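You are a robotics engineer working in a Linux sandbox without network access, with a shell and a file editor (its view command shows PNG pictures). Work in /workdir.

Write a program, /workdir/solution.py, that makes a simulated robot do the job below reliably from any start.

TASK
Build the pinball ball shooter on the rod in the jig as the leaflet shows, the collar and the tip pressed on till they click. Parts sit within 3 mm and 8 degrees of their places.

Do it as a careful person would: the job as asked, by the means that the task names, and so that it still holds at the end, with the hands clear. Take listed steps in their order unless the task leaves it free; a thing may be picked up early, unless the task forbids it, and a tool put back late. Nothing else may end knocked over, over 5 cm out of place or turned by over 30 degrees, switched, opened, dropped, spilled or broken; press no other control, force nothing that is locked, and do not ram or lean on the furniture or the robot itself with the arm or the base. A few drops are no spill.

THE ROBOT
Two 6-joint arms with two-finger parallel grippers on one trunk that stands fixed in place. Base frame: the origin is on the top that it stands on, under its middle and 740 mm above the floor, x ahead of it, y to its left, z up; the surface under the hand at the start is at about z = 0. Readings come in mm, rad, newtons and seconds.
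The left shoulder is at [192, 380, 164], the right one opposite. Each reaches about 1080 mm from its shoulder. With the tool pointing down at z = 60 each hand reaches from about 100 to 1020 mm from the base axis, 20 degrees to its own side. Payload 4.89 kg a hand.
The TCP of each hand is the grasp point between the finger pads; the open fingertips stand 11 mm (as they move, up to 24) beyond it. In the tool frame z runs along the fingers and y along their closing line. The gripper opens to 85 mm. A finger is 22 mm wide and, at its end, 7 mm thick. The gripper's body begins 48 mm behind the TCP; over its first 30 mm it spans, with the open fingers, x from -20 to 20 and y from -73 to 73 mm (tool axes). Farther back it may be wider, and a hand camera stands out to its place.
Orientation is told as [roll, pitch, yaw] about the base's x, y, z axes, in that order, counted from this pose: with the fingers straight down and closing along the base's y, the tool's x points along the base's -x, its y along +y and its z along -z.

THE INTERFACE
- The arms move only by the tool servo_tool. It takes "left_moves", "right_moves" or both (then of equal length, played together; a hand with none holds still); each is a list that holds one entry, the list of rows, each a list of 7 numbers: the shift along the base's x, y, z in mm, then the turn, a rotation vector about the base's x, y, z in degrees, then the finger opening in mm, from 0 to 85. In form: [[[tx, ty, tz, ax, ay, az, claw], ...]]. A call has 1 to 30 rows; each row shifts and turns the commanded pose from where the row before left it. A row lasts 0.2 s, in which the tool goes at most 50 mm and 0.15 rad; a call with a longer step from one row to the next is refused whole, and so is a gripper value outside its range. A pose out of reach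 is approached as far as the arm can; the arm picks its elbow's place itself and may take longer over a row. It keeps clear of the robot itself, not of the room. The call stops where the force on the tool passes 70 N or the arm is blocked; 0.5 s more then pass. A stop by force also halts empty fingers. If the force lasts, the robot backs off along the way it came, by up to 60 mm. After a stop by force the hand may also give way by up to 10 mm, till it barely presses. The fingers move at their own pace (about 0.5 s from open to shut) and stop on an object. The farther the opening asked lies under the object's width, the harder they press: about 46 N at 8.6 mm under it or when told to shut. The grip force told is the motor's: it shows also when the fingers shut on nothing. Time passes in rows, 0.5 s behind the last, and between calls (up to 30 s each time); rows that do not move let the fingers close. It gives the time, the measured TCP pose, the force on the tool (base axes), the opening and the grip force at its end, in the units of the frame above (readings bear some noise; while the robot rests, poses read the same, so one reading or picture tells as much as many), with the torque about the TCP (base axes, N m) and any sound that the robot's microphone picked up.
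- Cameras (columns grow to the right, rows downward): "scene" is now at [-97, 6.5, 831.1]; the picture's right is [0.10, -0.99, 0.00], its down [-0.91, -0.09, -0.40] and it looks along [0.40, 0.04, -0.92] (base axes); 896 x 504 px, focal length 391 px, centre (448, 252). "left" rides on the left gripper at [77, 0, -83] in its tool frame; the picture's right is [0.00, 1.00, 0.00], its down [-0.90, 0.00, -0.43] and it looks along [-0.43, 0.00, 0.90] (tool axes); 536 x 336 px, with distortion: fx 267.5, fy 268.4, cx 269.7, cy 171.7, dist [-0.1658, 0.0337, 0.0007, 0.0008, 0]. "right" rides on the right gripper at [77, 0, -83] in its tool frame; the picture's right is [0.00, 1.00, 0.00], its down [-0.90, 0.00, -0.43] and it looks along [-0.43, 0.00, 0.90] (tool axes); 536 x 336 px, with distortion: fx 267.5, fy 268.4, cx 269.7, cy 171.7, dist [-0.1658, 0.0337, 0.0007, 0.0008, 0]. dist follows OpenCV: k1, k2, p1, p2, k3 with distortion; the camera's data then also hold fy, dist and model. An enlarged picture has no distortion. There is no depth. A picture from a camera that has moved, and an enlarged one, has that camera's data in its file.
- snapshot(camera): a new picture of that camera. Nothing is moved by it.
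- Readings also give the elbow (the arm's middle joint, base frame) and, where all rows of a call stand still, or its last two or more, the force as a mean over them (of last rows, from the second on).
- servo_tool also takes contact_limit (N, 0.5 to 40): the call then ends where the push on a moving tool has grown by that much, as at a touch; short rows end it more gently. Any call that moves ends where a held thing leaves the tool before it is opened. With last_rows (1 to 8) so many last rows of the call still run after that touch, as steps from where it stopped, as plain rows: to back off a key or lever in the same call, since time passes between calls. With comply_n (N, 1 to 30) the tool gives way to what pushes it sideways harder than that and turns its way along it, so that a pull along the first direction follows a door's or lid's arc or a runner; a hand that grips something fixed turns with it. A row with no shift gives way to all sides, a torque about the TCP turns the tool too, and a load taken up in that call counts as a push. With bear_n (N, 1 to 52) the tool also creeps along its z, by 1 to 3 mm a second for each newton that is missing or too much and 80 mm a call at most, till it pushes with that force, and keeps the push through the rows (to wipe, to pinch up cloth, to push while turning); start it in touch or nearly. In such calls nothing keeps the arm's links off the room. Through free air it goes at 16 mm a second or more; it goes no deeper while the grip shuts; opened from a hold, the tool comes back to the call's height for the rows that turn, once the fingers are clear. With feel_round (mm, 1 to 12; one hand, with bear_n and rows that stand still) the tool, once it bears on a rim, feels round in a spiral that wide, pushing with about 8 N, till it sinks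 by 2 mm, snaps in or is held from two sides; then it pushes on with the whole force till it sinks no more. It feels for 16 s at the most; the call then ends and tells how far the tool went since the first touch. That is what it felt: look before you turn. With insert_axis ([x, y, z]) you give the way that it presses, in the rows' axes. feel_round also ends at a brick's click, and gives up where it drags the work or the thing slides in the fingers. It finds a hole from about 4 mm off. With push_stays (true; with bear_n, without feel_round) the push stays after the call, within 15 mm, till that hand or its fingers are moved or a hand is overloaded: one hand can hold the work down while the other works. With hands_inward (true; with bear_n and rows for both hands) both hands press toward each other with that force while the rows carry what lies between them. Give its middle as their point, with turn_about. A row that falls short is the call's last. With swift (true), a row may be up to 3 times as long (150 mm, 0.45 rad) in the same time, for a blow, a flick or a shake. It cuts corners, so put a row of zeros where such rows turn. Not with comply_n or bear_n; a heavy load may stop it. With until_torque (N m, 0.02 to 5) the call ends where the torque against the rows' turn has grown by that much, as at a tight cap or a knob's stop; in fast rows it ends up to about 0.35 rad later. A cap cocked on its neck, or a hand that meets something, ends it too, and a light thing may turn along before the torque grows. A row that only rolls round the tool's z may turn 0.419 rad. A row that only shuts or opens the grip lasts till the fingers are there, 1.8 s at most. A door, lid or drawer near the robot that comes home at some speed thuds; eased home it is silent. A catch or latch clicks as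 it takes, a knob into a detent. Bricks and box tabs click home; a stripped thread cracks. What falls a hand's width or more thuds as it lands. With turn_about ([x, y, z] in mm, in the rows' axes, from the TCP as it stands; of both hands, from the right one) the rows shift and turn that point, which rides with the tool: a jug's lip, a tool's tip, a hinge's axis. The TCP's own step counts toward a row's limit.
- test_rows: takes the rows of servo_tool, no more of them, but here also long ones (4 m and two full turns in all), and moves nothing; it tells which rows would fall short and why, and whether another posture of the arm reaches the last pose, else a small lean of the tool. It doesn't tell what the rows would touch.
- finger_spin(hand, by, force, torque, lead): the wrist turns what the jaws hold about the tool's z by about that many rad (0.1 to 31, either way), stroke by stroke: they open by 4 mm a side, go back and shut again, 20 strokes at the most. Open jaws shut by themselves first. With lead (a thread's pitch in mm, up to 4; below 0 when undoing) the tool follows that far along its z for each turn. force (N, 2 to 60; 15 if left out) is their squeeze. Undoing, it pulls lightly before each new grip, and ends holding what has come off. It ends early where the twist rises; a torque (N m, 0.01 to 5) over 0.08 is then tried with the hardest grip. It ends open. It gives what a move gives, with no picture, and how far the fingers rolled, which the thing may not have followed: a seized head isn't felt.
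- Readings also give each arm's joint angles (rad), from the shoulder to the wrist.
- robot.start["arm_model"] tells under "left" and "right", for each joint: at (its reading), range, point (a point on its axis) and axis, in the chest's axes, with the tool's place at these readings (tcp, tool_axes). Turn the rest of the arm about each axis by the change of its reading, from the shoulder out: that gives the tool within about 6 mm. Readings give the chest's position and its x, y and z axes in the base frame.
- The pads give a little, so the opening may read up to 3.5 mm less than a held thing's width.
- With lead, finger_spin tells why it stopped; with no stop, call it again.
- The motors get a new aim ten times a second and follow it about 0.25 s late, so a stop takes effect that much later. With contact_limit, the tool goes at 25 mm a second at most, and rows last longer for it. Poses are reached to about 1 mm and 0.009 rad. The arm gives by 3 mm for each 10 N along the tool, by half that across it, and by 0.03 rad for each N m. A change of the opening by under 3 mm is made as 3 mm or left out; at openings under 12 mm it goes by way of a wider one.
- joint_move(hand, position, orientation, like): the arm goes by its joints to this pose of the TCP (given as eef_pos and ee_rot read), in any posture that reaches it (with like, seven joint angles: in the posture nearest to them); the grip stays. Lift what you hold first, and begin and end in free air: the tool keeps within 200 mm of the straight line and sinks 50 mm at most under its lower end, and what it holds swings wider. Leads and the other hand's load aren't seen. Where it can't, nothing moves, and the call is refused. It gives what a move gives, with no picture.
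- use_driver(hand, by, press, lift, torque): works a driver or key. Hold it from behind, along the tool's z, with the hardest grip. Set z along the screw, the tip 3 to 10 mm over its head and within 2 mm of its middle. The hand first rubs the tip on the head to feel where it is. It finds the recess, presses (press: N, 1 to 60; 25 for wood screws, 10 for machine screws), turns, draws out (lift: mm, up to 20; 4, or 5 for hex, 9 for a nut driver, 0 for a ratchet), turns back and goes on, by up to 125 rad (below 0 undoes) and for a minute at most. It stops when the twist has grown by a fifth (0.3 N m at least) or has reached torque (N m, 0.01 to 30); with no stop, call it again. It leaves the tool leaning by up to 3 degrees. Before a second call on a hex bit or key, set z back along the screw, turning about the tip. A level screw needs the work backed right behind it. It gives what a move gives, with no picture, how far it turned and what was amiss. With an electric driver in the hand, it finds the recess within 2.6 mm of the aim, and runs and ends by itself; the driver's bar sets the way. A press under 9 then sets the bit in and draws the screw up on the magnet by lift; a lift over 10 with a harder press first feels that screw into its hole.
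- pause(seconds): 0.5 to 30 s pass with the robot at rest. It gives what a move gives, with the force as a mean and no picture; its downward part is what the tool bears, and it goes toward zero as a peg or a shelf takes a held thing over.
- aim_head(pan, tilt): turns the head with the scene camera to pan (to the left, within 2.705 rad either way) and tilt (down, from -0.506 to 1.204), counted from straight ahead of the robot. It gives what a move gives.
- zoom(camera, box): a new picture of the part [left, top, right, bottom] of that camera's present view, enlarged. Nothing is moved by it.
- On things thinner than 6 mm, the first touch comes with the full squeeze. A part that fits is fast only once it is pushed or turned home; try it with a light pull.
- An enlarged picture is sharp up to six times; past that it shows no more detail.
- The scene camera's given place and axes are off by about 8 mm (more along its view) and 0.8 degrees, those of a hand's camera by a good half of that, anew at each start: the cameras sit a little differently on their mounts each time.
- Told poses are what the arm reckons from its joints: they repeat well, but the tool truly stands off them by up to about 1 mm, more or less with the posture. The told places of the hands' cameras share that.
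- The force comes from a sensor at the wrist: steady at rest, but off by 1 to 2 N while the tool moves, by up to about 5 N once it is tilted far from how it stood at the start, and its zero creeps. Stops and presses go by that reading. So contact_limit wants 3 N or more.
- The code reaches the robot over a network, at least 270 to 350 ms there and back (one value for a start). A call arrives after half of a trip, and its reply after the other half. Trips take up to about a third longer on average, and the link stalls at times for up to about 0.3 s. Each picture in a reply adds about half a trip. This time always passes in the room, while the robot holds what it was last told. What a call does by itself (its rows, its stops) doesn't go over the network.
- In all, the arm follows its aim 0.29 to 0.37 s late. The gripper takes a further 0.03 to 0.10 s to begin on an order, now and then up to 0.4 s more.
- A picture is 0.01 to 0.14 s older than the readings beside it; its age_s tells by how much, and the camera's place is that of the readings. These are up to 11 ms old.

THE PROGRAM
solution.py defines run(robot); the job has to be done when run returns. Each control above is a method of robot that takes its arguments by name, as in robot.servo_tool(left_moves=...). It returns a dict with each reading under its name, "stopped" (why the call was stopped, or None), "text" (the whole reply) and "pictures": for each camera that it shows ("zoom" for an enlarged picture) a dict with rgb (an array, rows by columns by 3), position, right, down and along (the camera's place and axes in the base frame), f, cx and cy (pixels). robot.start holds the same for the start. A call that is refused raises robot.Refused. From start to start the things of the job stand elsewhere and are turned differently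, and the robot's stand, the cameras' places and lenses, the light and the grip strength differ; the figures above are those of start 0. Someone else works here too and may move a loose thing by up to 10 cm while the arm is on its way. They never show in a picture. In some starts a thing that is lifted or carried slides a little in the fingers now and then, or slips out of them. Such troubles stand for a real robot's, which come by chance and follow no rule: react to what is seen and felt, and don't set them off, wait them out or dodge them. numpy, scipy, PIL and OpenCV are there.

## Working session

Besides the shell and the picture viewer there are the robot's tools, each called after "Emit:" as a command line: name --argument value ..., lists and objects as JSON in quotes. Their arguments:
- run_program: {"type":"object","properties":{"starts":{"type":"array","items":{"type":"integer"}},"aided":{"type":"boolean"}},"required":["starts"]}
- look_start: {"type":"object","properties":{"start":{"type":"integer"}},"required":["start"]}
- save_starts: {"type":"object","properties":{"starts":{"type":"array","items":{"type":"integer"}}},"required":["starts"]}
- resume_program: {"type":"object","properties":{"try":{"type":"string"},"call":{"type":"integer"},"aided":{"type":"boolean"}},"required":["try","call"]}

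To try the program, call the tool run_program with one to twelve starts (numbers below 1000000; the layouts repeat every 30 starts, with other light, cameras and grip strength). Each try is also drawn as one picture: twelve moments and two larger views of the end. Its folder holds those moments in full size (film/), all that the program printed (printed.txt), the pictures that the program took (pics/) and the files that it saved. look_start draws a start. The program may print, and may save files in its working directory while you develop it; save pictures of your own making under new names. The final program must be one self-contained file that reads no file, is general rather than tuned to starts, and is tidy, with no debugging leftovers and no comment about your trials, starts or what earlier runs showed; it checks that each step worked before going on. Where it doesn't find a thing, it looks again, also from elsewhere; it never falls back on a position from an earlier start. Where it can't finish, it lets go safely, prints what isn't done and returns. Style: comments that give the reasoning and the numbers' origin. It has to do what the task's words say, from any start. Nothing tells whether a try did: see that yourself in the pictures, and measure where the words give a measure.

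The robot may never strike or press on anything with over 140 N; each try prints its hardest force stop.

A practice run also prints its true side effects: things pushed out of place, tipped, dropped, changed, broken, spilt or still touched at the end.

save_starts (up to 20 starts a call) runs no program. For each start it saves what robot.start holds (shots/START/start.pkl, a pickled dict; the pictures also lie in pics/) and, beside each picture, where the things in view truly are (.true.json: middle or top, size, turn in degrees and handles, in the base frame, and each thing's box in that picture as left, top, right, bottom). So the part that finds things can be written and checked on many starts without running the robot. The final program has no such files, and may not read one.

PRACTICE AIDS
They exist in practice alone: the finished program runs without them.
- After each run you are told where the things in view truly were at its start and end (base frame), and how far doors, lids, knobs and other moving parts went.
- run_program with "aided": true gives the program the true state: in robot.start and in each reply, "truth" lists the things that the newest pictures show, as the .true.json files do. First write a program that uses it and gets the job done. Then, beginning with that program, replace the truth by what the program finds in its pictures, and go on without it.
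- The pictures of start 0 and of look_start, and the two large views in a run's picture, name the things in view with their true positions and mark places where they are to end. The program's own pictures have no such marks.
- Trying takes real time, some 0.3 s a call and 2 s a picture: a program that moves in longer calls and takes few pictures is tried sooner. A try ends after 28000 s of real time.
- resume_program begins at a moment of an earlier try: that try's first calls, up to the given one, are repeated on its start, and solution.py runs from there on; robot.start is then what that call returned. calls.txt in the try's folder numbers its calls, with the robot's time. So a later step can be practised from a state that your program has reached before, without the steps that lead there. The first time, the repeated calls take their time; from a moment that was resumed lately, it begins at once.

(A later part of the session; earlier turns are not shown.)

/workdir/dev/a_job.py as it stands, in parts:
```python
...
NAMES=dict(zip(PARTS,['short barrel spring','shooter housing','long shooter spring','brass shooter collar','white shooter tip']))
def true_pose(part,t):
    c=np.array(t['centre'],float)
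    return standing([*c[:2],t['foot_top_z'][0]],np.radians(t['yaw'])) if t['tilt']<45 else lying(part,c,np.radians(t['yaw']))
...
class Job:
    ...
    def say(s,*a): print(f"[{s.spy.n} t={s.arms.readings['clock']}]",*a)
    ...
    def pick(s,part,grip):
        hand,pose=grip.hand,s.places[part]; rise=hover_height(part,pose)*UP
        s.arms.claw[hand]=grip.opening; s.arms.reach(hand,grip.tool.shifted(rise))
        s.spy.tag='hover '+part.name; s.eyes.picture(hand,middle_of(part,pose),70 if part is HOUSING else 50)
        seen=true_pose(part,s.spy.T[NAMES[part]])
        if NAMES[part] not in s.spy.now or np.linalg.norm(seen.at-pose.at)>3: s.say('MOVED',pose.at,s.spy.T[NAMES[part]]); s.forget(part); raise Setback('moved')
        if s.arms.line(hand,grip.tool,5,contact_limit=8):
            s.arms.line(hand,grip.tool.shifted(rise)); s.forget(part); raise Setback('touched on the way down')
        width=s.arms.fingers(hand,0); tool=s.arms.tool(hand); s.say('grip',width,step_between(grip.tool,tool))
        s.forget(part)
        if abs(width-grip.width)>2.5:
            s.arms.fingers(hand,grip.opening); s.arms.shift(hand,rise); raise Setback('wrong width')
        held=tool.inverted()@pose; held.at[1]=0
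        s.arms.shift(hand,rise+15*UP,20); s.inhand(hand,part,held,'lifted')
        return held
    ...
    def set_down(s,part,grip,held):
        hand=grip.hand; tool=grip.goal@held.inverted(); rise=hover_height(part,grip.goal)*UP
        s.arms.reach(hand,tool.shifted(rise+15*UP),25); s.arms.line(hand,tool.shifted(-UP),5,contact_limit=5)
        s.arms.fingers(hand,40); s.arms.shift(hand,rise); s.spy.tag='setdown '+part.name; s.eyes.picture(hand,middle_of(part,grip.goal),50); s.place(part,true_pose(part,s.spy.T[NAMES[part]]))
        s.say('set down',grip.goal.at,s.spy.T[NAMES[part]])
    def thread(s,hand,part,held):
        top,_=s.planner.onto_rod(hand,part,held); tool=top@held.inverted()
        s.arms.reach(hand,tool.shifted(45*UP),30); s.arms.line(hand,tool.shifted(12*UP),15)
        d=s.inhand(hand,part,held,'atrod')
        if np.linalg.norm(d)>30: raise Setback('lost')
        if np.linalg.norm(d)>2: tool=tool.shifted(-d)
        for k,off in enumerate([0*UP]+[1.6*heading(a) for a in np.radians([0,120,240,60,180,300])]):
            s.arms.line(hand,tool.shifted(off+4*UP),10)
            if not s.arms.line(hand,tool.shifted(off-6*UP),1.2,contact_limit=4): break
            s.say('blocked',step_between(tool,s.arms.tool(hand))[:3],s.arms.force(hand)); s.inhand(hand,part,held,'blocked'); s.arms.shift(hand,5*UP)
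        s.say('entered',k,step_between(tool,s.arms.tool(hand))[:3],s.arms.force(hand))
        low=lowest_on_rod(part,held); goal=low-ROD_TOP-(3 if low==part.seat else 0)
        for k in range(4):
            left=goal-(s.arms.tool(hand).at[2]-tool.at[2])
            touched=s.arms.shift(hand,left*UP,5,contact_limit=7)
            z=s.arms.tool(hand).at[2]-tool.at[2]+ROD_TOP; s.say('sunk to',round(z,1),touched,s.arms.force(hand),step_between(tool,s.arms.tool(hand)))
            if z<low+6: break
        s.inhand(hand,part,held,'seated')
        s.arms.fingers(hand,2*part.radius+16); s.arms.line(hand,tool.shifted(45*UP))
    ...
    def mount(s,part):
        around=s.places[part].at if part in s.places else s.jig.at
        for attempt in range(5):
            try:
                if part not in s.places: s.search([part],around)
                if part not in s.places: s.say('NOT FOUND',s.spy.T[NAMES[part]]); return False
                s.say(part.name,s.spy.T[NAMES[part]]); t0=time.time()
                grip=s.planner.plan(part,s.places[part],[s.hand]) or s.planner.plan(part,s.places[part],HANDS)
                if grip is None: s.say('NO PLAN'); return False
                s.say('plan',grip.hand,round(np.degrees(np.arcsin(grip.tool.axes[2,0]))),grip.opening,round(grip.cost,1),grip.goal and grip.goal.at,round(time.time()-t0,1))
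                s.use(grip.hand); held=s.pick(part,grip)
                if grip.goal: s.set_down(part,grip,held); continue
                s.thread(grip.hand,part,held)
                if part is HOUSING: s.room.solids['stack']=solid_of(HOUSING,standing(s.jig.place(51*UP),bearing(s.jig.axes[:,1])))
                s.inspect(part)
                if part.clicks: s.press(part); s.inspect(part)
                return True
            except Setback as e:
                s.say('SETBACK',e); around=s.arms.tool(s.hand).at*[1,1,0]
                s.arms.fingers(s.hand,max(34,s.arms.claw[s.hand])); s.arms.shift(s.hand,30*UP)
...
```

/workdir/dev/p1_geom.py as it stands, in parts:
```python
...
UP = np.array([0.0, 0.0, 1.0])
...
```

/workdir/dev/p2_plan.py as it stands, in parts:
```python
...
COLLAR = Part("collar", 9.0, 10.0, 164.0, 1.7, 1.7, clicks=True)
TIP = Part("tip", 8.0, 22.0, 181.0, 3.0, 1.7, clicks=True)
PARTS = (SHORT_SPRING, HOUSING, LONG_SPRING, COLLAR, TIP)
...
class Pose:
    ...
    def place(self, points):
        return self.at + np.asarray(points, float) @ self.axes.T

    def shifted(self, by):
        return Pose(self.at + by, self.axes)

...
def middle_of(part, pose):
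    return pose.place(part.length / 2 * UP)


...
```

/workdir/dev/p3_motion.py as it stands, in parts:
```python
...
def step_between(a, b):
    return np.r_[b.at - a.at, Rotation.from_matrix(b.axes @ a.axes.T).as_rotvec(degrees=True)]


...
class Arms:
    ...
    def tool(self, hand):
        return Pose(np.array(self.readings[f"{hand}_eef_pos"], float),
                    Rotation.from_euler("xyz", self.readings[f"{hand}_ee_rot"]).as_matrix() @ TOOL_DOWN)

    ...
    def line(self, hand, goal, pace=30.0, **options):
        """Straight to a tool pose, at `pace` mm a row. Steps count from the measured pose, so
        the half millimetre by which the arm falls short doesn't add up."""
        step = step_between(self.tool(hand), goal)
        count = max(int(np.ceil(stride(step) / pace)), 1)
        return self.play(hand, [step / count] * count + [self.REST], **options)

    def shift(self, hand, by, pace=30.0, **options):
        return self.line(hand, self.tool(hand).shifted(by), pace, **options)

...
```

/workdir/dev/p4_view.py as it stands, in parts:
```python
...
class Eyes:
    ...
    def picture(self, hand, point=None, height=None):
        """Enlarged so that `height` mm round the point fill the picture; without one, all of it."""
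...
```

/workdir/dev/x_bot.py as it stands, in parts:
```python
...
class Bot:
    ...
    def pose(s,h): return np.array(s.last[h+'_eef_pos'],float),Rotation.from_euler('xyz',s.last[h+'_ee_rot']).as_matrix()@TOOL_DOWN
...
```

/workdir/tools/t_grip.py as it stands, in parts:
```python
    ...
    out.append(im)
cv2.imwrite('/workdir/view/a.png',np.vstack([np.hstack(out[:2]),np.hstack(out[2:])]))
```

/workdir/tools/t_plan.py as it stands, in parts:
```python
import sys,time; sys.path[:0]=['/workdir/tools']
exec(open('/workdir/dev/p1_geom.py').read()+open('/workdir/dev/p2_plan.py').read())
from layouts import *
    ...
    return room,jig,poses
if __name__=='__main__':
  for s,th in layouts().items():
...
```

```bash
cd /workdir; cut -c1-200 runs/010_start4/printed.txt | grep -v "   call.*as was asked" | head -120
```

```text
[5 t=9.7] parks {'right': array([ 1. , -0.1,  0.5,  0.3,  1.6,  0. ]), 'left': array([ 1.4, -0.1,  0.5,  0.3,  1.6,  0. ])}
[19 t=35.3] calib az [-120.   150.3  -30.4]
[34 t=53.7] tiles 5 unseen 0.14935064935064934
[34 t=53.7] short spring {'name': 'short barrel spring', 'centre': [183.0, 204.0, 10.0], 'size': [18.0, 18.0, 19.0], 'yaw': -93.0, 'tilt': 0, 'foot_top_z': [0.0, 19.0]}
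[34 t=53.7] plan right 40 34.0 0.3 None 0.2
[38 t=64.4] grip 17.8 [ 0.4  0.7  0.3 -0.1  0.1 -0.2]
[40 t=66.2] lifted short spring off [ 0.6 -0.7  0.3] tool [ 0.4 -0.9 -0. ] tilt 0 yaw -93.0 -93 op 17.8 F [ 1.4  1.7 -1.1] 
[43 t=72.3] atrod short spring off [ 0.2 -0.1 -0.4] tool [-0.3 -0.2  0.2] tilt 0 yaw -97.0 -98 op 17.8 F [ 0.4  1.1 -0.3] 
[45 t=77.0] entered 0 [ 0.1  0.2 -5.9] [ 1.   1.5 -0.8]
[46 t=83.2] sunk to 67.6 False [ 1.3  1.4 -0.3] [   0.5   -0.4 -128.4    0.2   -0.1    0.1]
[47 t=83.2] seated short spring off [ 0.5  0.4 -0.1] tool [-0.5 -0.2 -0.3] tilt 0 yaw -97.0 -97 op 17.8 F [ 1.3  1.4 -0.3] 
[51 t=93.0] on rod True {'name': 'short barrel spring', 'centre': [232.0, 73.0, 42.0], 'size': [18.0, 18.0, 19.0], 'yaw': -97.0, 'tilt': 0, 'foot_top_z': [32.0, 51.0]}
[51 t=93.0] housing {'name': 'shooter housing', 'centre': [192.0, -227.0, 23.0], 'size': [56.0, 44.0, 45.0], 'yaw': -54.0, 'tilt': 0, 'foot_top_z': [0.0, 45.0]}
[51 t=93.0] plan right 40 34.5 0.3 None 0.2
[55 t=104.8] grip 18.9 [-0.5 -0.7  0.   0.1  0.2 -0.3]
[57 t=106.7] lifted housing off [0.7 0.1 0.1] tool [-0.3 -0.5 -0.3] tilt 0 yaw -54.0 -54 op 18.9 F [ 0.7  1.6 -2. ] 
[60 t=112.9] atrod housing off [-0.1 -0.6 -0.1] tool [ 0.3 -0.5  0.3] tilt 0 yaw -78.0 -78 op 18.9 F [ 0.4  2.1 -1.4] 
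[62 t=117.7] entered 0 [-0.4 -0.  -6.6] [ 0.8  2.5 -1.7]
[63 t=124.6] sunk to 50.8 True [1.1 2.3 0.4] [  -0.1   -0.4 -145.2    0.     0.4    0.2]
[64 t=124.6] seated housing off [0.2 0.4 0.7] tool [ 0.1  0.2 -0.8] tilt 0 yaw -78.0 -78 op 18.9 F [1.1 2.3 0.4] 
[68 t=135.2] on rod True {'name': 'shooter housing', 'centre': [232.0, 74.0, 74.0], 'size': [56.0, 44.0, 45.0], 'yaw': -78.0, 'tilt': 0, 'foot_top_z': [51.0, 96.0]}
[68 t=135.2] long spring {'name': 'long shooter spring', 'centre': [191.0, 346.0, 44.0], 'size': [14.0, 14.0, 67.0], 'yaw': -41.0, 'tilt': 0, 'foot_top_z': [10.0, 77.0]}
[68 t=135.2] plan right 40 30.0 0.5 None 0.2
[73 t=150.2] grip 14.1 [-0.7  0.6 -0.1  0.3 -0.2 -0.3]
[75 t=152.1] lifted long spring off [-0.3  0.7  0.8] tool [ 1.   0.5 -0.2] tilt 0 yaw -43.0 -41 op 14.1 F [0.  2.7 0. ] 
[78 t=157.9] atrod long spring off [-0.2 -0.1  0.5] tool [ 0.4 -0.2 -0.3] tilt 0 yaw -46.0 -45 op 14.1 F [0.1 2.6 0.2] 
[80 t=162.7] entered 0 [ 0.7  0.1 -5.7] [-0.1  2.8  0.6]
[81 t=167.8] sunk to 96.1 True [-0.3  2.4  2.3] [  0.8   0.4 -99.9  -0.2  -0.    0.2]
[82 t=167.8] seated long spring off [-0.8 -0.3  0.4] tool [ 0.6 -0.7 -0. ] tilt 0 yaw -47.0 -45 op 14.1 F [-0.3  2.4  2.3] 
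[86 t=173.9] on rod True {'name': 'long shooter spring', 'centre': [232.0, 74.0, 130.0], 'size': [14.0, 14.0, 67.0], 'yaw': -47.0, 'tilt': 0, 'foot_top_z': [96.0, 163.0]}
[86 t=173.9] collar {'name': 'brass shooter collar', 'centre': [126.0, 281.0, 5.0], 'size': [18.0, 18.0, 10.0], 'yaw': -151.0, 'tilt': 0, 'foot_top_z': [0.0, 10.0]}
[86 t=173.9] plan right 40 34.0 0.2 None 0.2
[90 t=184.0] grip 17.8 [ 0.1 -0.2  0.9 -0.1  0.2 -0.3]
[92 t=185.8] lifted collar off [-0.  -0.3  0.6] tool [ 0.4 -0.3 -0.4] tilt 0 yaw -151.0 -151 op 17.8 F [ 0.8  2.8 -0.1] 
[95 t=192.1] atrod collar off [-0.3  0.2 -0. ] tool [0.2 0.2 0.2] tilt 0 yaw -158.0 -158 op 17.8 F [ 0.5  3.2 -0.3] 
[97 t=196.8] entered 0 [-0.  -0.1 -5.8] [0.3 2.8 0.4]
[98 t=199.1] sunk to 165.2 True [-0.2  2.5  1. ] [  0.4   0.3 -30.8  -0.    0.1   0.3]
[99 t=199.1] seated collar off [-0.3 -0.2 -0.2] tool [ 0.1 -0.2  0.4] tilt 0 yaw -157.0 -157 op 17.8 F [-0.2  2.5  1. ] 
[103 t=205.5] on rod True {'name': 'brass shooter collar', 'centre': [232.0, 74.0, 170.0], 'size': [18.0, 18.0, 10.0], 'yaw': -157.0, 'tilt': 0, 'foot_top_z': [165.0, 175.0]}
[105 t=212.9] press opening 10.4
[106 t=216.7] press 175.1 [-0.7 -0.6  0.9] 10.4 0
[107 t=218.1] press 175.0 [-0.7 -0.7  7.2] 10.4 0
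[108 t=219.4] press 174.8 [-0.6 -1.5 14.8] 10.4 0
[109 t=220.7] press 174.5 [-0.3 -1.6 21.6] 10.7 0
   call 110 222.1 ['heard: snap']
[110 t=222.1] press 173.8 [-0.5 -1.8 24.1] 10.7 1
[111 t=223.4] press 173.6 [-0.5 -1.6 32.8] 10.7 1
[114 t=226.9] on rod True {'name': 'brass shooter collar', 'centre': [232.0, 74.0, 169.0], 'size': [18.0, 18.0, 10.0], 'yaw': -157.0, 'tilt': 0, 'foot_top_z': [164.0, 174.0]}
[114 t=226.9] tip {'name': 'white shooter tip', 'centre': [227.0, -104.0, 8.0], 'size': [16.0, 16.0, 22.0], 'yaw': -72.0, 'tilt': 90, 'foot_top_z': [0.0, 16.0]}
[114 t=226.9] plan right -24 32.0 0.4 None 0.1
[118 t=235.6] grip 14.1 [-0.1  0.5  0.5 -0.2  0.2  0.1]
[120 t=237.4] lifted tip off [ 0.1  1.3 -0.1] tool [-1.1 -0.5  0.6] tilt 90 yaw -158.0 -72 op 14.1 F [-0.4  1.4 -0.4] 
[123 t=246.0] atrod tip off [ 0.3 -0.1 -1.1] tool [-0.9 -0.1  0.7] tilt 0 yaw 153.0 -30 op 14.8 F [ 0.9 -1.7 -1.7] 
[125 t=250.4] blocked [-0.3  0.4 -3.6] [ 1.1 -1.8 -0.1]
[126 t=250.4] blocked tip off [ 0.3 -0.4 -0.4] tool [-0.2  0.2  0.6] tilt 0 yaw 153.0 -30 op 15.9 F [ 1.1 -1.8 -0.1] 
[129 t=256.2] blocked [ 1.3  0.1 -3.3] [ 1.1 -2.3 -1.9]
[130 t=256.2] blocked tip off [ 0.7 -0.1 -0.7] tool [-0.4 -0.2  0.9] tilt 0 yaw 153.0 -30 op 15.9 F [ 1.1 -2.3 -1.9] 
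[133 t=262.0] blocked [-0.3  1.8 -3.4] [ 0.9 -1.6 -1.4]
[134 t=262.0] blocked tip off [ 0.3  0.2 -0.7] tool [-0.6 -0.3  0.4] tilt 0 yaw 153.0 -30 op 15.9 F [ 0.9 -1.6 -1.4] 
[137 t=267.9] blocked [-0.5 -0.9 -3.5] [ 1.3 -1.7 -2.1]
[138 t=267.9] blocked tip off [ 0.5 -0.1 -0.4] tool [-0.2 -0.1  0.6] tilt 1 yaw 154.0 -30 op 15.9 F [ 1.3 -1.7 -2.1] 
[141 t=273.7] blocked [ 0.7  1.6 -3.6] [ 0.8 -2.2 -1.6]
[142 t=273.7] blocked tip off [ 0.3  0.4 -0.5] tool [-0.4 -0.5  0.2] tilt 0 yaw 154.0 -30 op 15.9 F [ 0.8 -2.2 -1.6] 
[145 t=279.5] blocked [-1.6 -0.3 -3.6] [ 1.2 -1.5 -1.5]
[146 t=279.5] blocked tip off [ 0.6  0.3 -0.5] tool [-0.3 -0.5  0.5] tilt 0 yaw 154.0 -30 op 15.9 F [ 1.2 -1.5 -1.5] 
[149 t=285.4] blocked [ 0.8 -0.7 -3.4] [ 0.5 -2.  -0.9]
[150 t=285.4] blocked tip off [ 0.2 -0.3 -0.7] tool [-0.5  0.2  0.5] tilt 0 yaw 154.0 -30 op 15.9 F [ 0.5 -2.  -0.9] 
[151 t=287.2] entered 6 [ 0.7 -1.5  1.8] [ 1.1 -1.6 -2.4]
[152 t=288.7] sunk to 190.9 True [ 1.2 -1.3 -4.7] [ 0.5 -1.7 -5.1  0.   0.1  0. ]
[153 t=290.2] sunk to 187.2 True [ 0.9 -1.4 -3. ] [ 0.9 -1.5 -8.8 -0.  -0.   0.1]
[154 t=291.6] sunk to 187.0 True [ 1.  -0.8 -2.2] [ 1.  -1.1 -9.   0.  -0.   0.1]
[155 t=292.9] sunk to 186.7 True [ 1.7 -1.6 -1.1] [ 0.8 -0.6 -9.3 -0.  -0.1  0.1]
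[156 t=292.9] seated tip off [ 0.2  0.6 -0.8] tool [-0.8 -0.6  0.2] tilt 0 yaw 154.0 -30 op 15.9 F [ 1.7 -1.6 -1.1] 
[160 t=297.8] on rod True {'name': 'white shooter tip', 'centre': [233.0, 74.0, 197.0], 'size': [16.0, 16.0, 22.0], 'yaw': 154.0, 'tilt': 0, 'foot_top_z': [186.0, 208.0]}
[162 t=304.0] press opening 0.0
[163 t=307.5] press 207.7 [-0.5 -0.4  0.5] 0.0 1
[164 t=308.8] press 207.6 [-0.3 -0.5  6.9] 0.0 1
[165 t=310.2] press 207.5 [-1.2 -1.4 14.2] 0.0 1
[166 t=311.6] press 207.2 [-0.9 -1.1 20.2] 0.0 1
[167 t=312.9] press 206.6 [-1.6 -1.5 24.7] 0.0 1
   call 168 314.2 ['heard: snap']
[168 t=314.2] press 202.5 [-0.9 -1.1 23.6] 0.0 2
[169 t=315.6] press 202.2 [-1.1 -2.  30.4] 0.0 2
[172 t=319.1] on rod True {'name': 'white shooter tip', 'centre': [233.0, 74.0, 192.0], 'size': [16.0, 16.0, 22.0], 'yaw': 154.0, 'tilt': 1, 'foot_top_z': [180.0, 203.0]}
[172 t=319.1] done 544.0182912349701
```

```bash
cd /workdir; cut -c1-200 runs/010_start1/printed.txt | grep -v "   call.*as was asked" | head -60; cat > tools/ds.py <<'EOF'
import pickle, cv2, numpy as np, sys, glob
def load(run):
    d=pickle.load(open(f'/workdir/runs/{run}/data.pkl','rb'))
    for e in d: e['pic']['rgb']=cv2.imdecode(e['pic']['rgb'],1); e['run']=run
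    return d
def montage(items,out,cols=4,w=440):
    ims=[]
    for img,label in items:
        img=np.ascontiguousarray(np.clip(img,0,255).astype(np.uint8)[...,::-1]); h=int(w*336/536)
        s=min(w/img.shape[1],h/img.shape[0]); i=cv2.resize(img,None,fx=s,fy=s,interpolation=cv2.INTER_AREA if s<1 else cv2.INTER_CUBIC)[:h,:w]
        i=np.pad(i,((0,h-i.shape[0]),(0,w-i.shape[1]),(0,0))); cv2.putText(i,label,(4,14),0,0.45,(0,0,255),1); ims.append(i)
    while len(ims)%cols: ims.append(np.zeros_like(ims[0]))
    cv2.imwrite(out,np.vstack([np.hstack(ims[k:k+cols]) for k in range(0,len(ims),cols)]))
if __name__=='__main__':
    runs=sys.argv[1].split(','); sel=sys.argv[2].split(',') if len(sys.argv)>2 else ['']
    cols=int(sys.argv[3]) if len(sys.argv)>3 else 5
    it=[(e['pic']['rgb'],f"{r[-7:]} {e['n']} {e['tag']}") for r in runs for e in load(r) if any(e['tag'].startswith(s) or s==str(e['n']) for s in sel)]
    montage(it,'/workdir/view/a.png',cols,1750//cols); print(len(it))
EOF
python3 tools/ds.py 010_start1 wide,jig,leaf,calib,tile,cand 5
```

```text
[5 t=10.3] parks {'right': array([ 1.4, -0.1,  0.5,  0.3,  1.6,  0. ]), 'left': array([-2.8, -0.1,  0.5,  0.3,  1.6,  0. ])}
[19 t=39.1] calib az [-119.5  -30.5  150.3]
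[32 t=54.0] tiles 4 unseen 0.2778877887788779
[32 t=54.0] short spring {'name': 'short barrel spring', 'centre': [235.0, 434.0, 10.0], 'size': [18.0, 18.0, 19.0], 'yaw': 11.0, 'tilt': 0, 'foot_top_z': [0.0, 19.0]}
[32 t=54.0] plan right 32 34.0 0.5 None 0.1
[36 t=63.2] grip 17.2 [ 0.5 -0.1  0.1  0.2  0.2 -0.4]
[38 t=65.0] lifted short spring off [ 0.3 -0.3 -0.2] tool [-0.4 -0.3 -0. ] tilt 0 yaw 10.0 11 op 17.2 F [ 0.1 -1.1  1.5] 
[41 t=72.2] atrod short spring off [-0.3 -0.2  0.7] tool [ 0.7  0.  -0.4] tilt 0 yaw 51.0 52 op 17.2 F [-0.4 -0.7  1.2] 
[43 t=77.0] entered 0 [ 0.1 -0.  -6.9] [-0.7 -1.1  1.3]
[44 t=83.2] sunk to 67.0 False [-0.8 -1.1  0.8] [   0.2    0.1 -129.     0.3   -0.1   -0.1]
[45 t=83.2] seated short spring off [-0.2 -0.2  0.5] tool [ 0.5 -0.1 -0.3] tilt 0 yaw 51.0 52 op 17.2 F [-0.8 -1.1  0.8] 
[49 t=91.9] on rod True {'name': 'short barrel spring', 'centre': [167.0, 138.0, 42.0], 'size': [18.0, 18.0, 19.0], 'yaw': 48.0, 'tilt': 0, 'foot_top_z': [32.0, 51.0]}
[49 t=91.9] housing {'name': 'shooter housing', 'centre': [119.0, 16.0, 23.0], 'size': [56.0, 44.0, 45.0], 'yaw': -107.0, 'tilt': 0, 'foot_top_z': [0.0, 45.0]}
[49 t=91.9] plan right 32 34.5 0.9 None 0.1
[54 t=106.3] grip 18.8 [ 0.6  0.5 -0.2 -0.3 -0.1 -0.1]
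[56 t=108.3] lifted housing off [ 0.1 -0.  -0.1] tool [-0.1  0.   0.1] tilt 0 yaw -107.0 -107 op 18.8 F [0.3 0.4 0. ] 
[60 t=119.6] atrod housing off [0.1 0.1 0. ] tool [-0.  -0.1 -0. ] tilt 0 yaw 57.0 57 op 18.8 F [-0.8 -0.8 -2.5] 
[62 t=124.7] entered 0 [ 0.1 -0.8 -5.8] [-0.9 -1.2 -1.4]
[63 t=131.6] sunk to 50.7 True [-0.9 -0.8 -0.4] [   0.3   -0.3 -145.3   -0.2   -0.1   -0.4]
[64 t=131.6] seated housing off [-0.3  0.4  0.8] tool [ 0.   0.2 -0.9] tilt 0 yaw 57.0 57 op 18.8 F [-0.9 -0.8 -0.4] 
[68 t=139.8] on rod True {'name': 'shooter housing', 'centre': [166.0, 138.0, 74.0], 'size': [56.0, 44.0, 45.0], 'yaw': 57.0, 'tilt': 0, 'foot_top_z': [51.0, 96.0]}
[68 t=139.8] long spring {'name': 'long shooter spring', 'centre': [353.0, 321.0, 44.0], 'size': [14.0, 14.0, 67.0], 'yaw': -142.0, 'tilt': 0, 'foot_top_z': [10.0, 77.0]}
[68 t=139.8] plan right 32 30.0 0.6 None 0.1
[72 t=149.4] grip 14.0 [0.3 0.1 1.  0.  0.1 0. ]
[74 t=151.4] lifted long spring off [-0.1 -0.2 -0. ] tool [-0.1  0.2 -0. ] tilt 0 yaw -142.0 -142 op 14.0 F [ 0.   0.3 -1.7] 
[77 t=157.3] atrod long spring off [-0.1  0.3  1. ] tool [ 0.4 -0.2 -0.9] tilt 0 yaw -165.0 -165 op 14.0 F [-0.3  0.  -1.2] 
[79 t=162.3] entered 0 [ 0.3 -0.2 -5.4] [-0.3  0.  -1.2]
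[80 t=167.5] sunk to 95.7 True [-0.1  0.  -0.2] [   0.7    0.2 -100.3   -0.    -0.     0.1]
[81 t=167.5] seated long spring off [ 0.3 -0.2  0.8] tool [ 0.8  0.  -0.5] tilt 0 yaw -165.0 -165 op 14.0 F [-0.1  0.  -0.2] 
[85 t=174.8] on rod True {'name': 'long shooter spring', 'centre': [167.0, 138.0, 130.0], 'size': [14.0, 14.0, 67.0], 'yaw': -165.0, 'tilt': 0, 'foot_top_z': [96.0, 163.0]}
[85 t=174.8] collar {'name': 'brass shooter collar', 'centre': [222.0, 372.0, 5.0], 'size': [18.0, 18.0, 10.0], 'yaw': -121.0, 'tilt': 0, 'foot_top_z': [0.0, 10.0]}
[85 t=174.8] plan right 32 34.0 0.6 None 0.1
[89 t=185.1] grip 17.6 [-0.1  0.3  0.8  0.2  0.2 -0. ]
[91 t=186.9] lifted collar off [-0.8 -0.5  0.4] tool [ 1.  -0.4  0.1] tilt 0 yaw -122.0 -121 op 17.6 F [-1.2 -1.3  0.8] 
[94 t=193.3] atrod collar off [-1.   0.2  0.6] tool [ 1.   0.7 -0.1] tilt 0 yaw -98.0 -97 op 17.6 F [-0.7 -1.1  0.8] 
[96 t=198.4] entered 0 [ 0.1  0.4 -6.5] [-0.8 -1.3  1. ]
[97 t=200.7] sunk to 165.4 True [-0.4 -1.4  1.9] [  0.1   0.5 -30.6   0.1   0.2  -0.4]
[98 t=200.7] seated collar off [-0.  -0.6 -0.4] tool [ 0.1 -0.5  0.5] tilt 0 yaw -99.0 -98 op 17.6 F [-0.4 -1.4  1.9] 
[102 t=206.8] on rod True {'name': 'brass shooter collar', 'centre': [166.0, 138.0, 170.0], 'size': [18.0, 18.0, 10.0], 'yaw': -99.0, 'tilt': 0, 'foot_top_z': [165.0, 175.0]}
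[104 t=212.5] press opening 11.2
[105 t=216.3] press 175.0 [-0.2 -0.3  1.3] 11.2 0
[106 t=217.7] press 174.8 [-0.1 -0.5  7.4] 11.2 0
[107 t=219.1] press 174.6 [-0.2 -0.8 14.1] 11.2 0
   call 108 220.5 ['heard: snap']
[108 t=220.5] press 173.8 [ 0.2 -1.  16.9] 11.2 1
[109 t=221.9] press 173.6 [ 0.2 -0.9 25.3] 11.2 1
[112 t=225.5] on rod True {'name': 'brass shooter collar', 'centre': [166.0, 138.0, 169.0], 'size': [18.0, 18.0, 10.0], 'yaw': -99.0, 'tilt': 0, 'foot_top_z': [164.0, 174.0]}
[112 t=225.5] tip {'name': 'white shooter tip', 'centre': [64.0, 152.0, 8.0], 'size': [16.0, 16.0, 22.0], 'yaw': 127.0, 'tilt': 90, 'foot_top_z': [0.0, 16.0]}
[112 t=225.5] plan right -24 32.0 0.5 None 0.1
[116 t=237.1] grip 13.2 [ 0.1 -0.5  0.5 -0.  -0.  -0.2]
[118 t=240.1] SETBACK wrong width
[123 t=245.6] tiles 1 unseen 0.7993399339933993
[123 t=245.6] tip {'name': 'white shooter tip', 'centre': [58.0, 147.0, 8.0], 'size': [16.0, 16.0, 22.0], 'yaw': -143.0, 'tilt': 90, 'foot_top_z': [-3.0, 19.0]}
[123 t=245.6] plan right 12 32.0 0.4 [ 20.9 190.1   8. ] 0.2
[127 t=256.2] grip 18.8 [-0.3  0.3 -0.2 -0.1 -0.2  0. ]
[129 t=259.7] SETBACK wrong width
[134 t=266.3] tiles 1 unseen 0.8
[134 t=266.3] tip {'name': 'white shooter tip', 'centre': [57.0, 147.0, 8.0], 'size': [16.0, 16.0, 22.0], 'yaw': -143.0, 'tilt': 90, 'foot_top_z': [-3.0, 19.0]}
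[134 t=266.3] plan right 12 32.0 0.3 [ 20.9 190.1   8. ] 0.1
[138 t=276.0] grip 19.2 [ 0.2 -0.   0.6  0.  -0.1  0.2]
27
```

View /workdir/view/a.png

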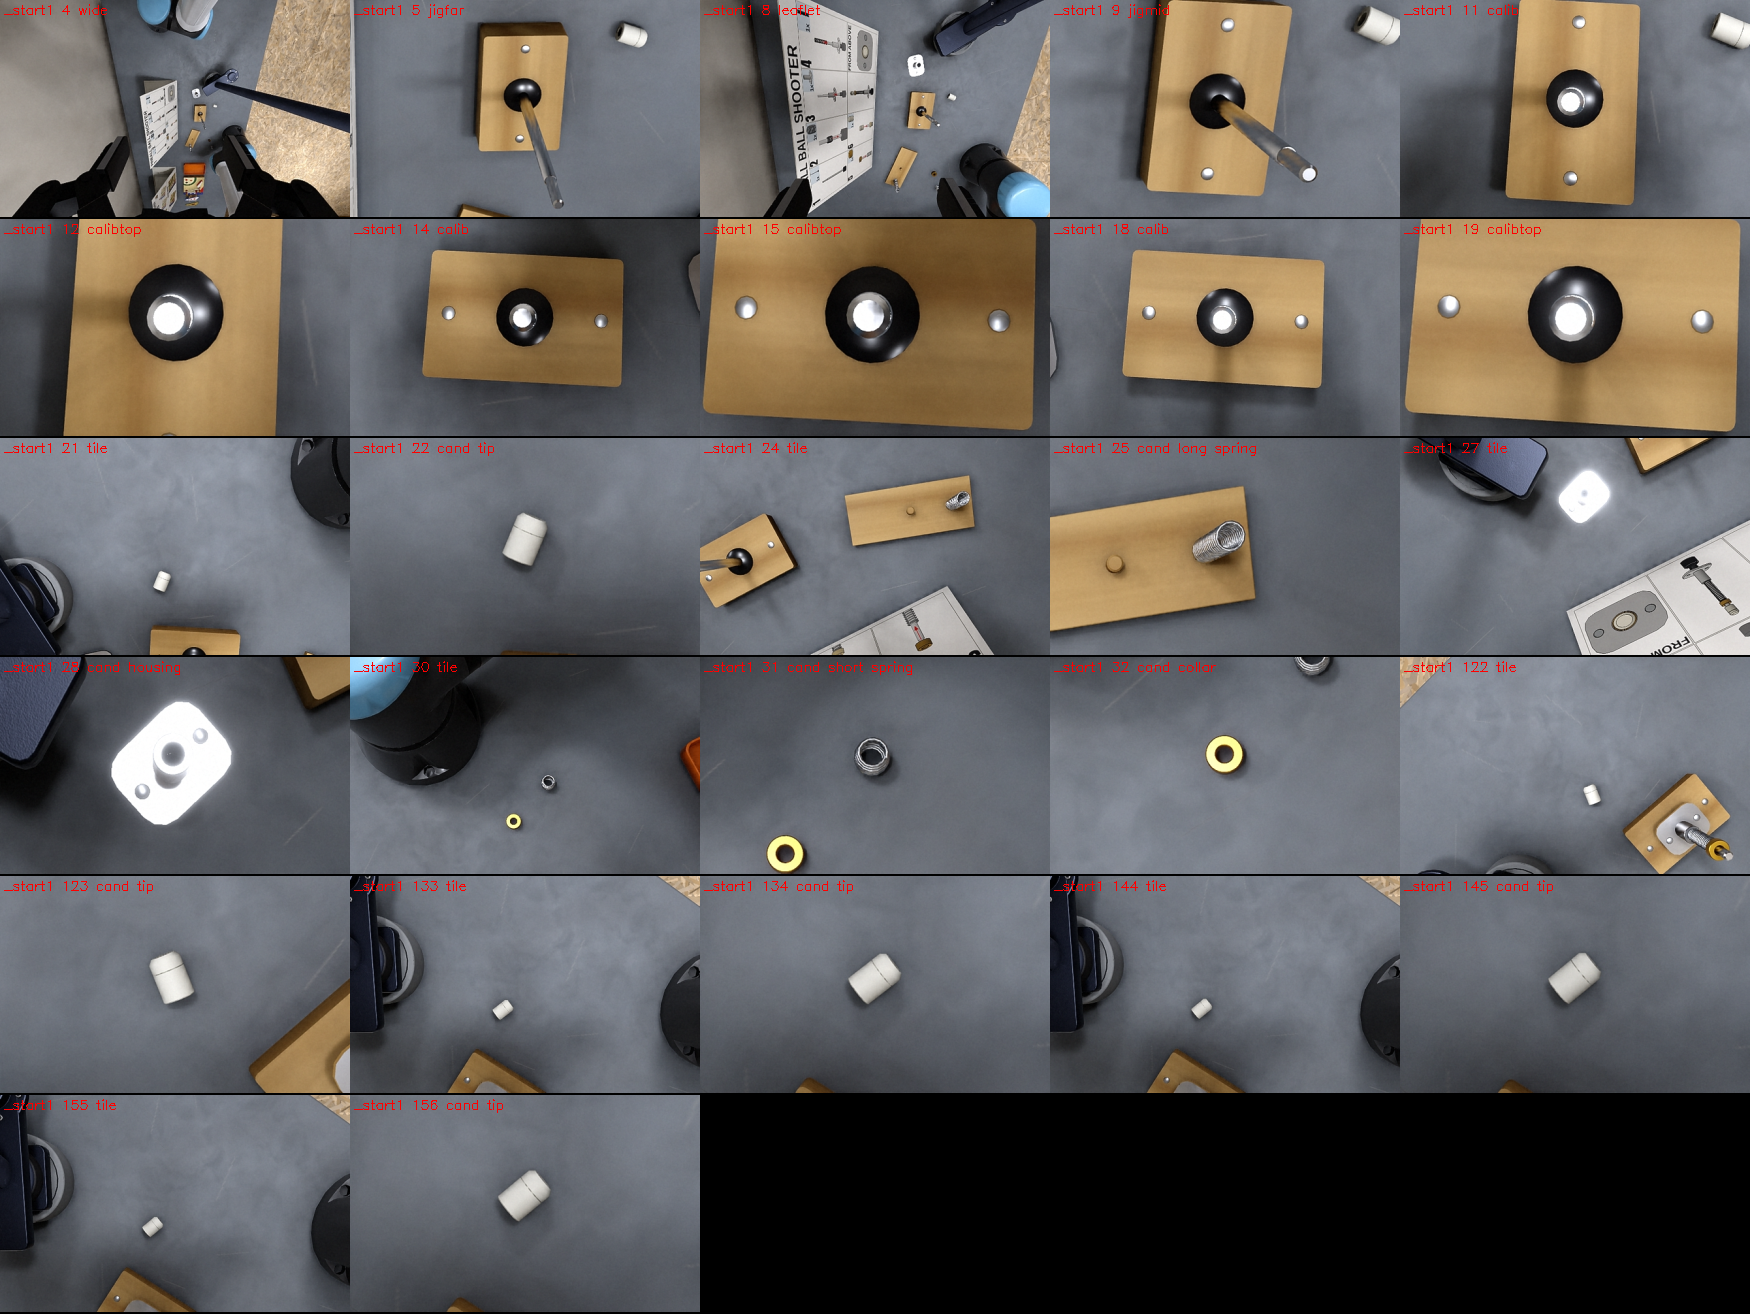

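```bash
cd /workdir; python3 tools/ds.py 010_start4,010_start1 "hover tip,lifted tip,atrod tip,126,seated tip,onrod" 5
```

```text
22
```

View /workdir/view/a.png

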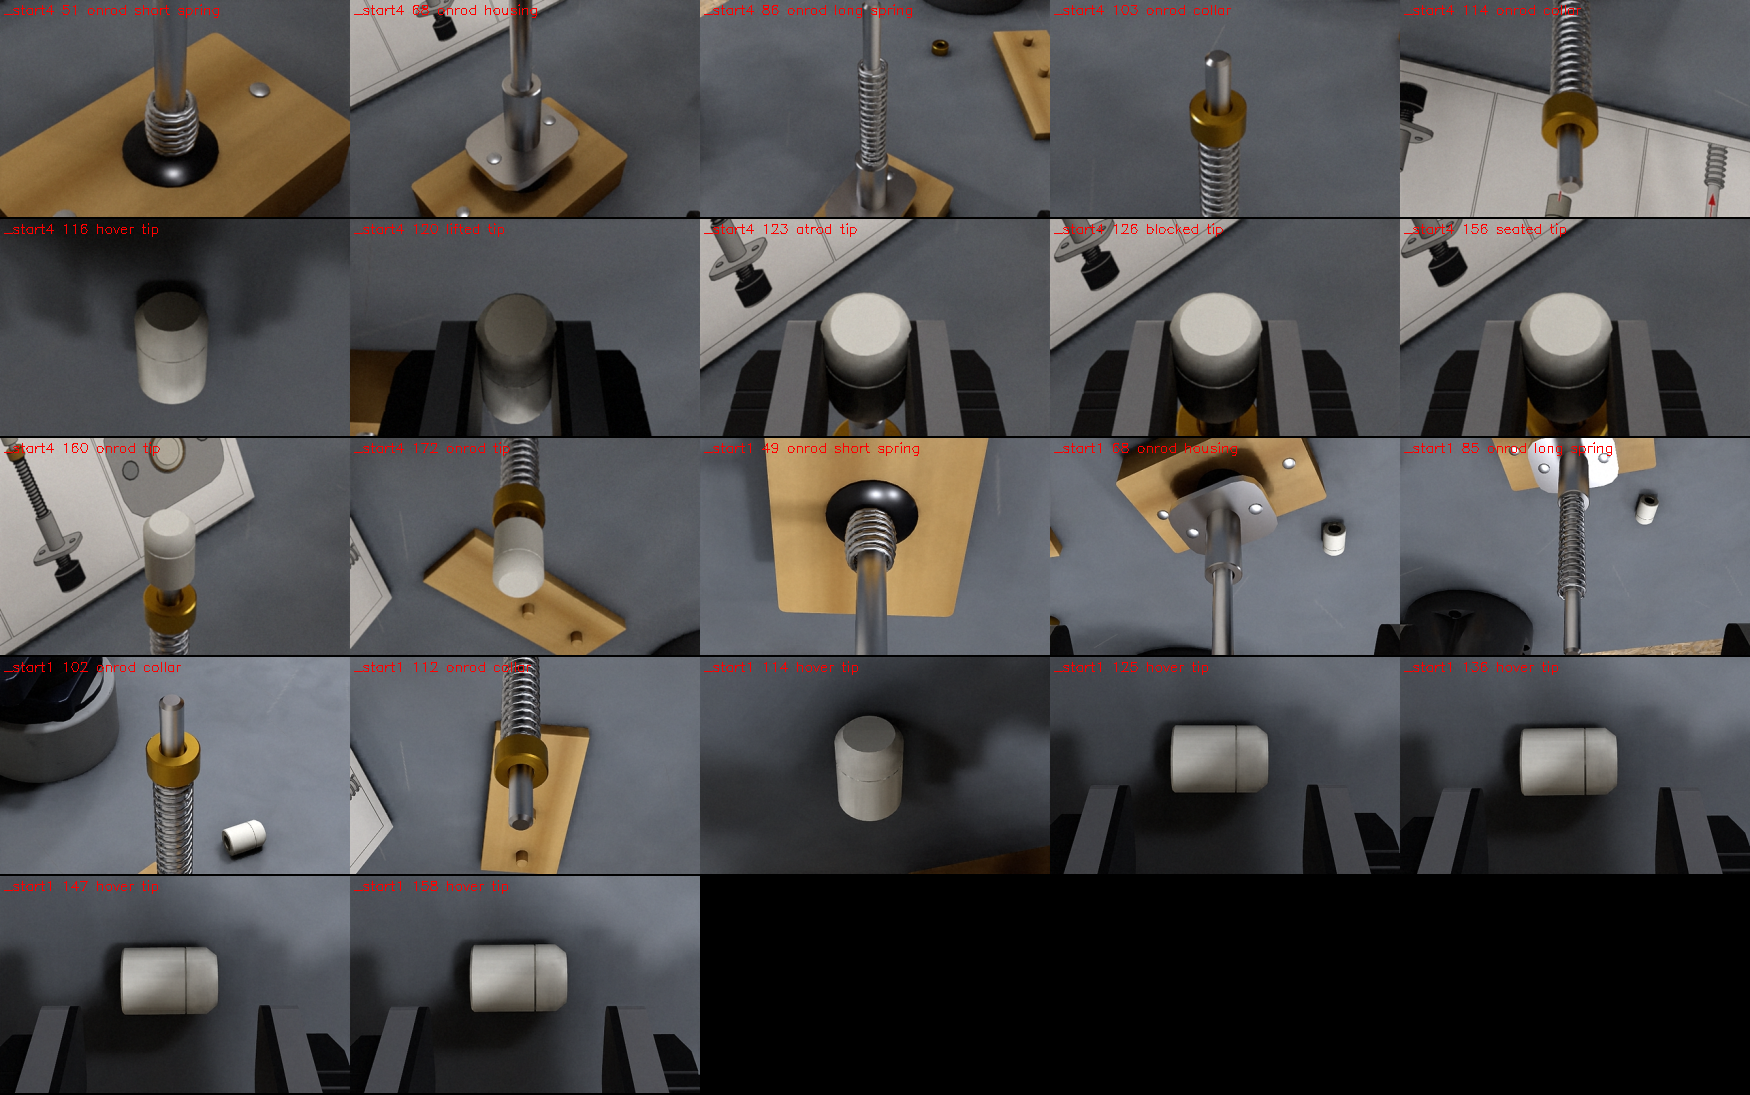

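```bash
cd /workdir; python3 - <<'EOF'
s=open('dev/a_job.py').read()
s=s.replace("if abs(width-grip.width)>2.5:","if not -4.2<width-grip.width<2:")
s=s.replace("if not s.arms.line(hand,tool.shifted(off-6*UP),1.2,contact_limit=4): break","if not s.arms.line(hand,tool.shifted(off-6*UP),1.2,contact_limit=4) or step_between(tool,s.arms.tool(hand))[2]<-2.8: break")
s=s.replace("touched=s.arms.shift(hand,left*UP,5,contact_limit=7)","touched=s.arms.shift(hand,left*UP,2 if part is TIP else 5,contact_limit=12 if part is TIP else 7)")
s=s.replace("if z<low+6: break","if z<low+7: break")
s=s.replace("s.place(part,true_pose(part,s.spy.T[NAMES[part]]))\n        s.say('set down'","s.place(part,grip.goal.shifted((s.spy.T[NAMES[part]]['centre']-middle_of(part,grip.goal))*[1,1,0]))\n        s.say('set down'")
s=s.replace("np.linalg.norm(seen.at-pose.at)>3","np.linalg.norm(middle_of(part,seen)-middle_of(part,pose))>3")
s=s.replace("s.say('SETBACK',e);","s.say('SETBACK',e); s.spy.tag='setback'; s.eyes.picture(s.hand); s.say(s.spy.T[NAMES[part]]);")
open('dev/a_job.py','w').write(s)
s=open('dev/p2_plan.py').read()
s=s.replace('22.0, 181.0,','22.0, 180.5,')
open('dev/p2_plan.py','w').write(s)
EOF
cat dev/p1_geom.py dev/p2_plan.py dev/p3_motion.py dev/p4_view.py dev/a_job.py > solution.py; python3 -c "import solution"
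```

```text
(no output)
```

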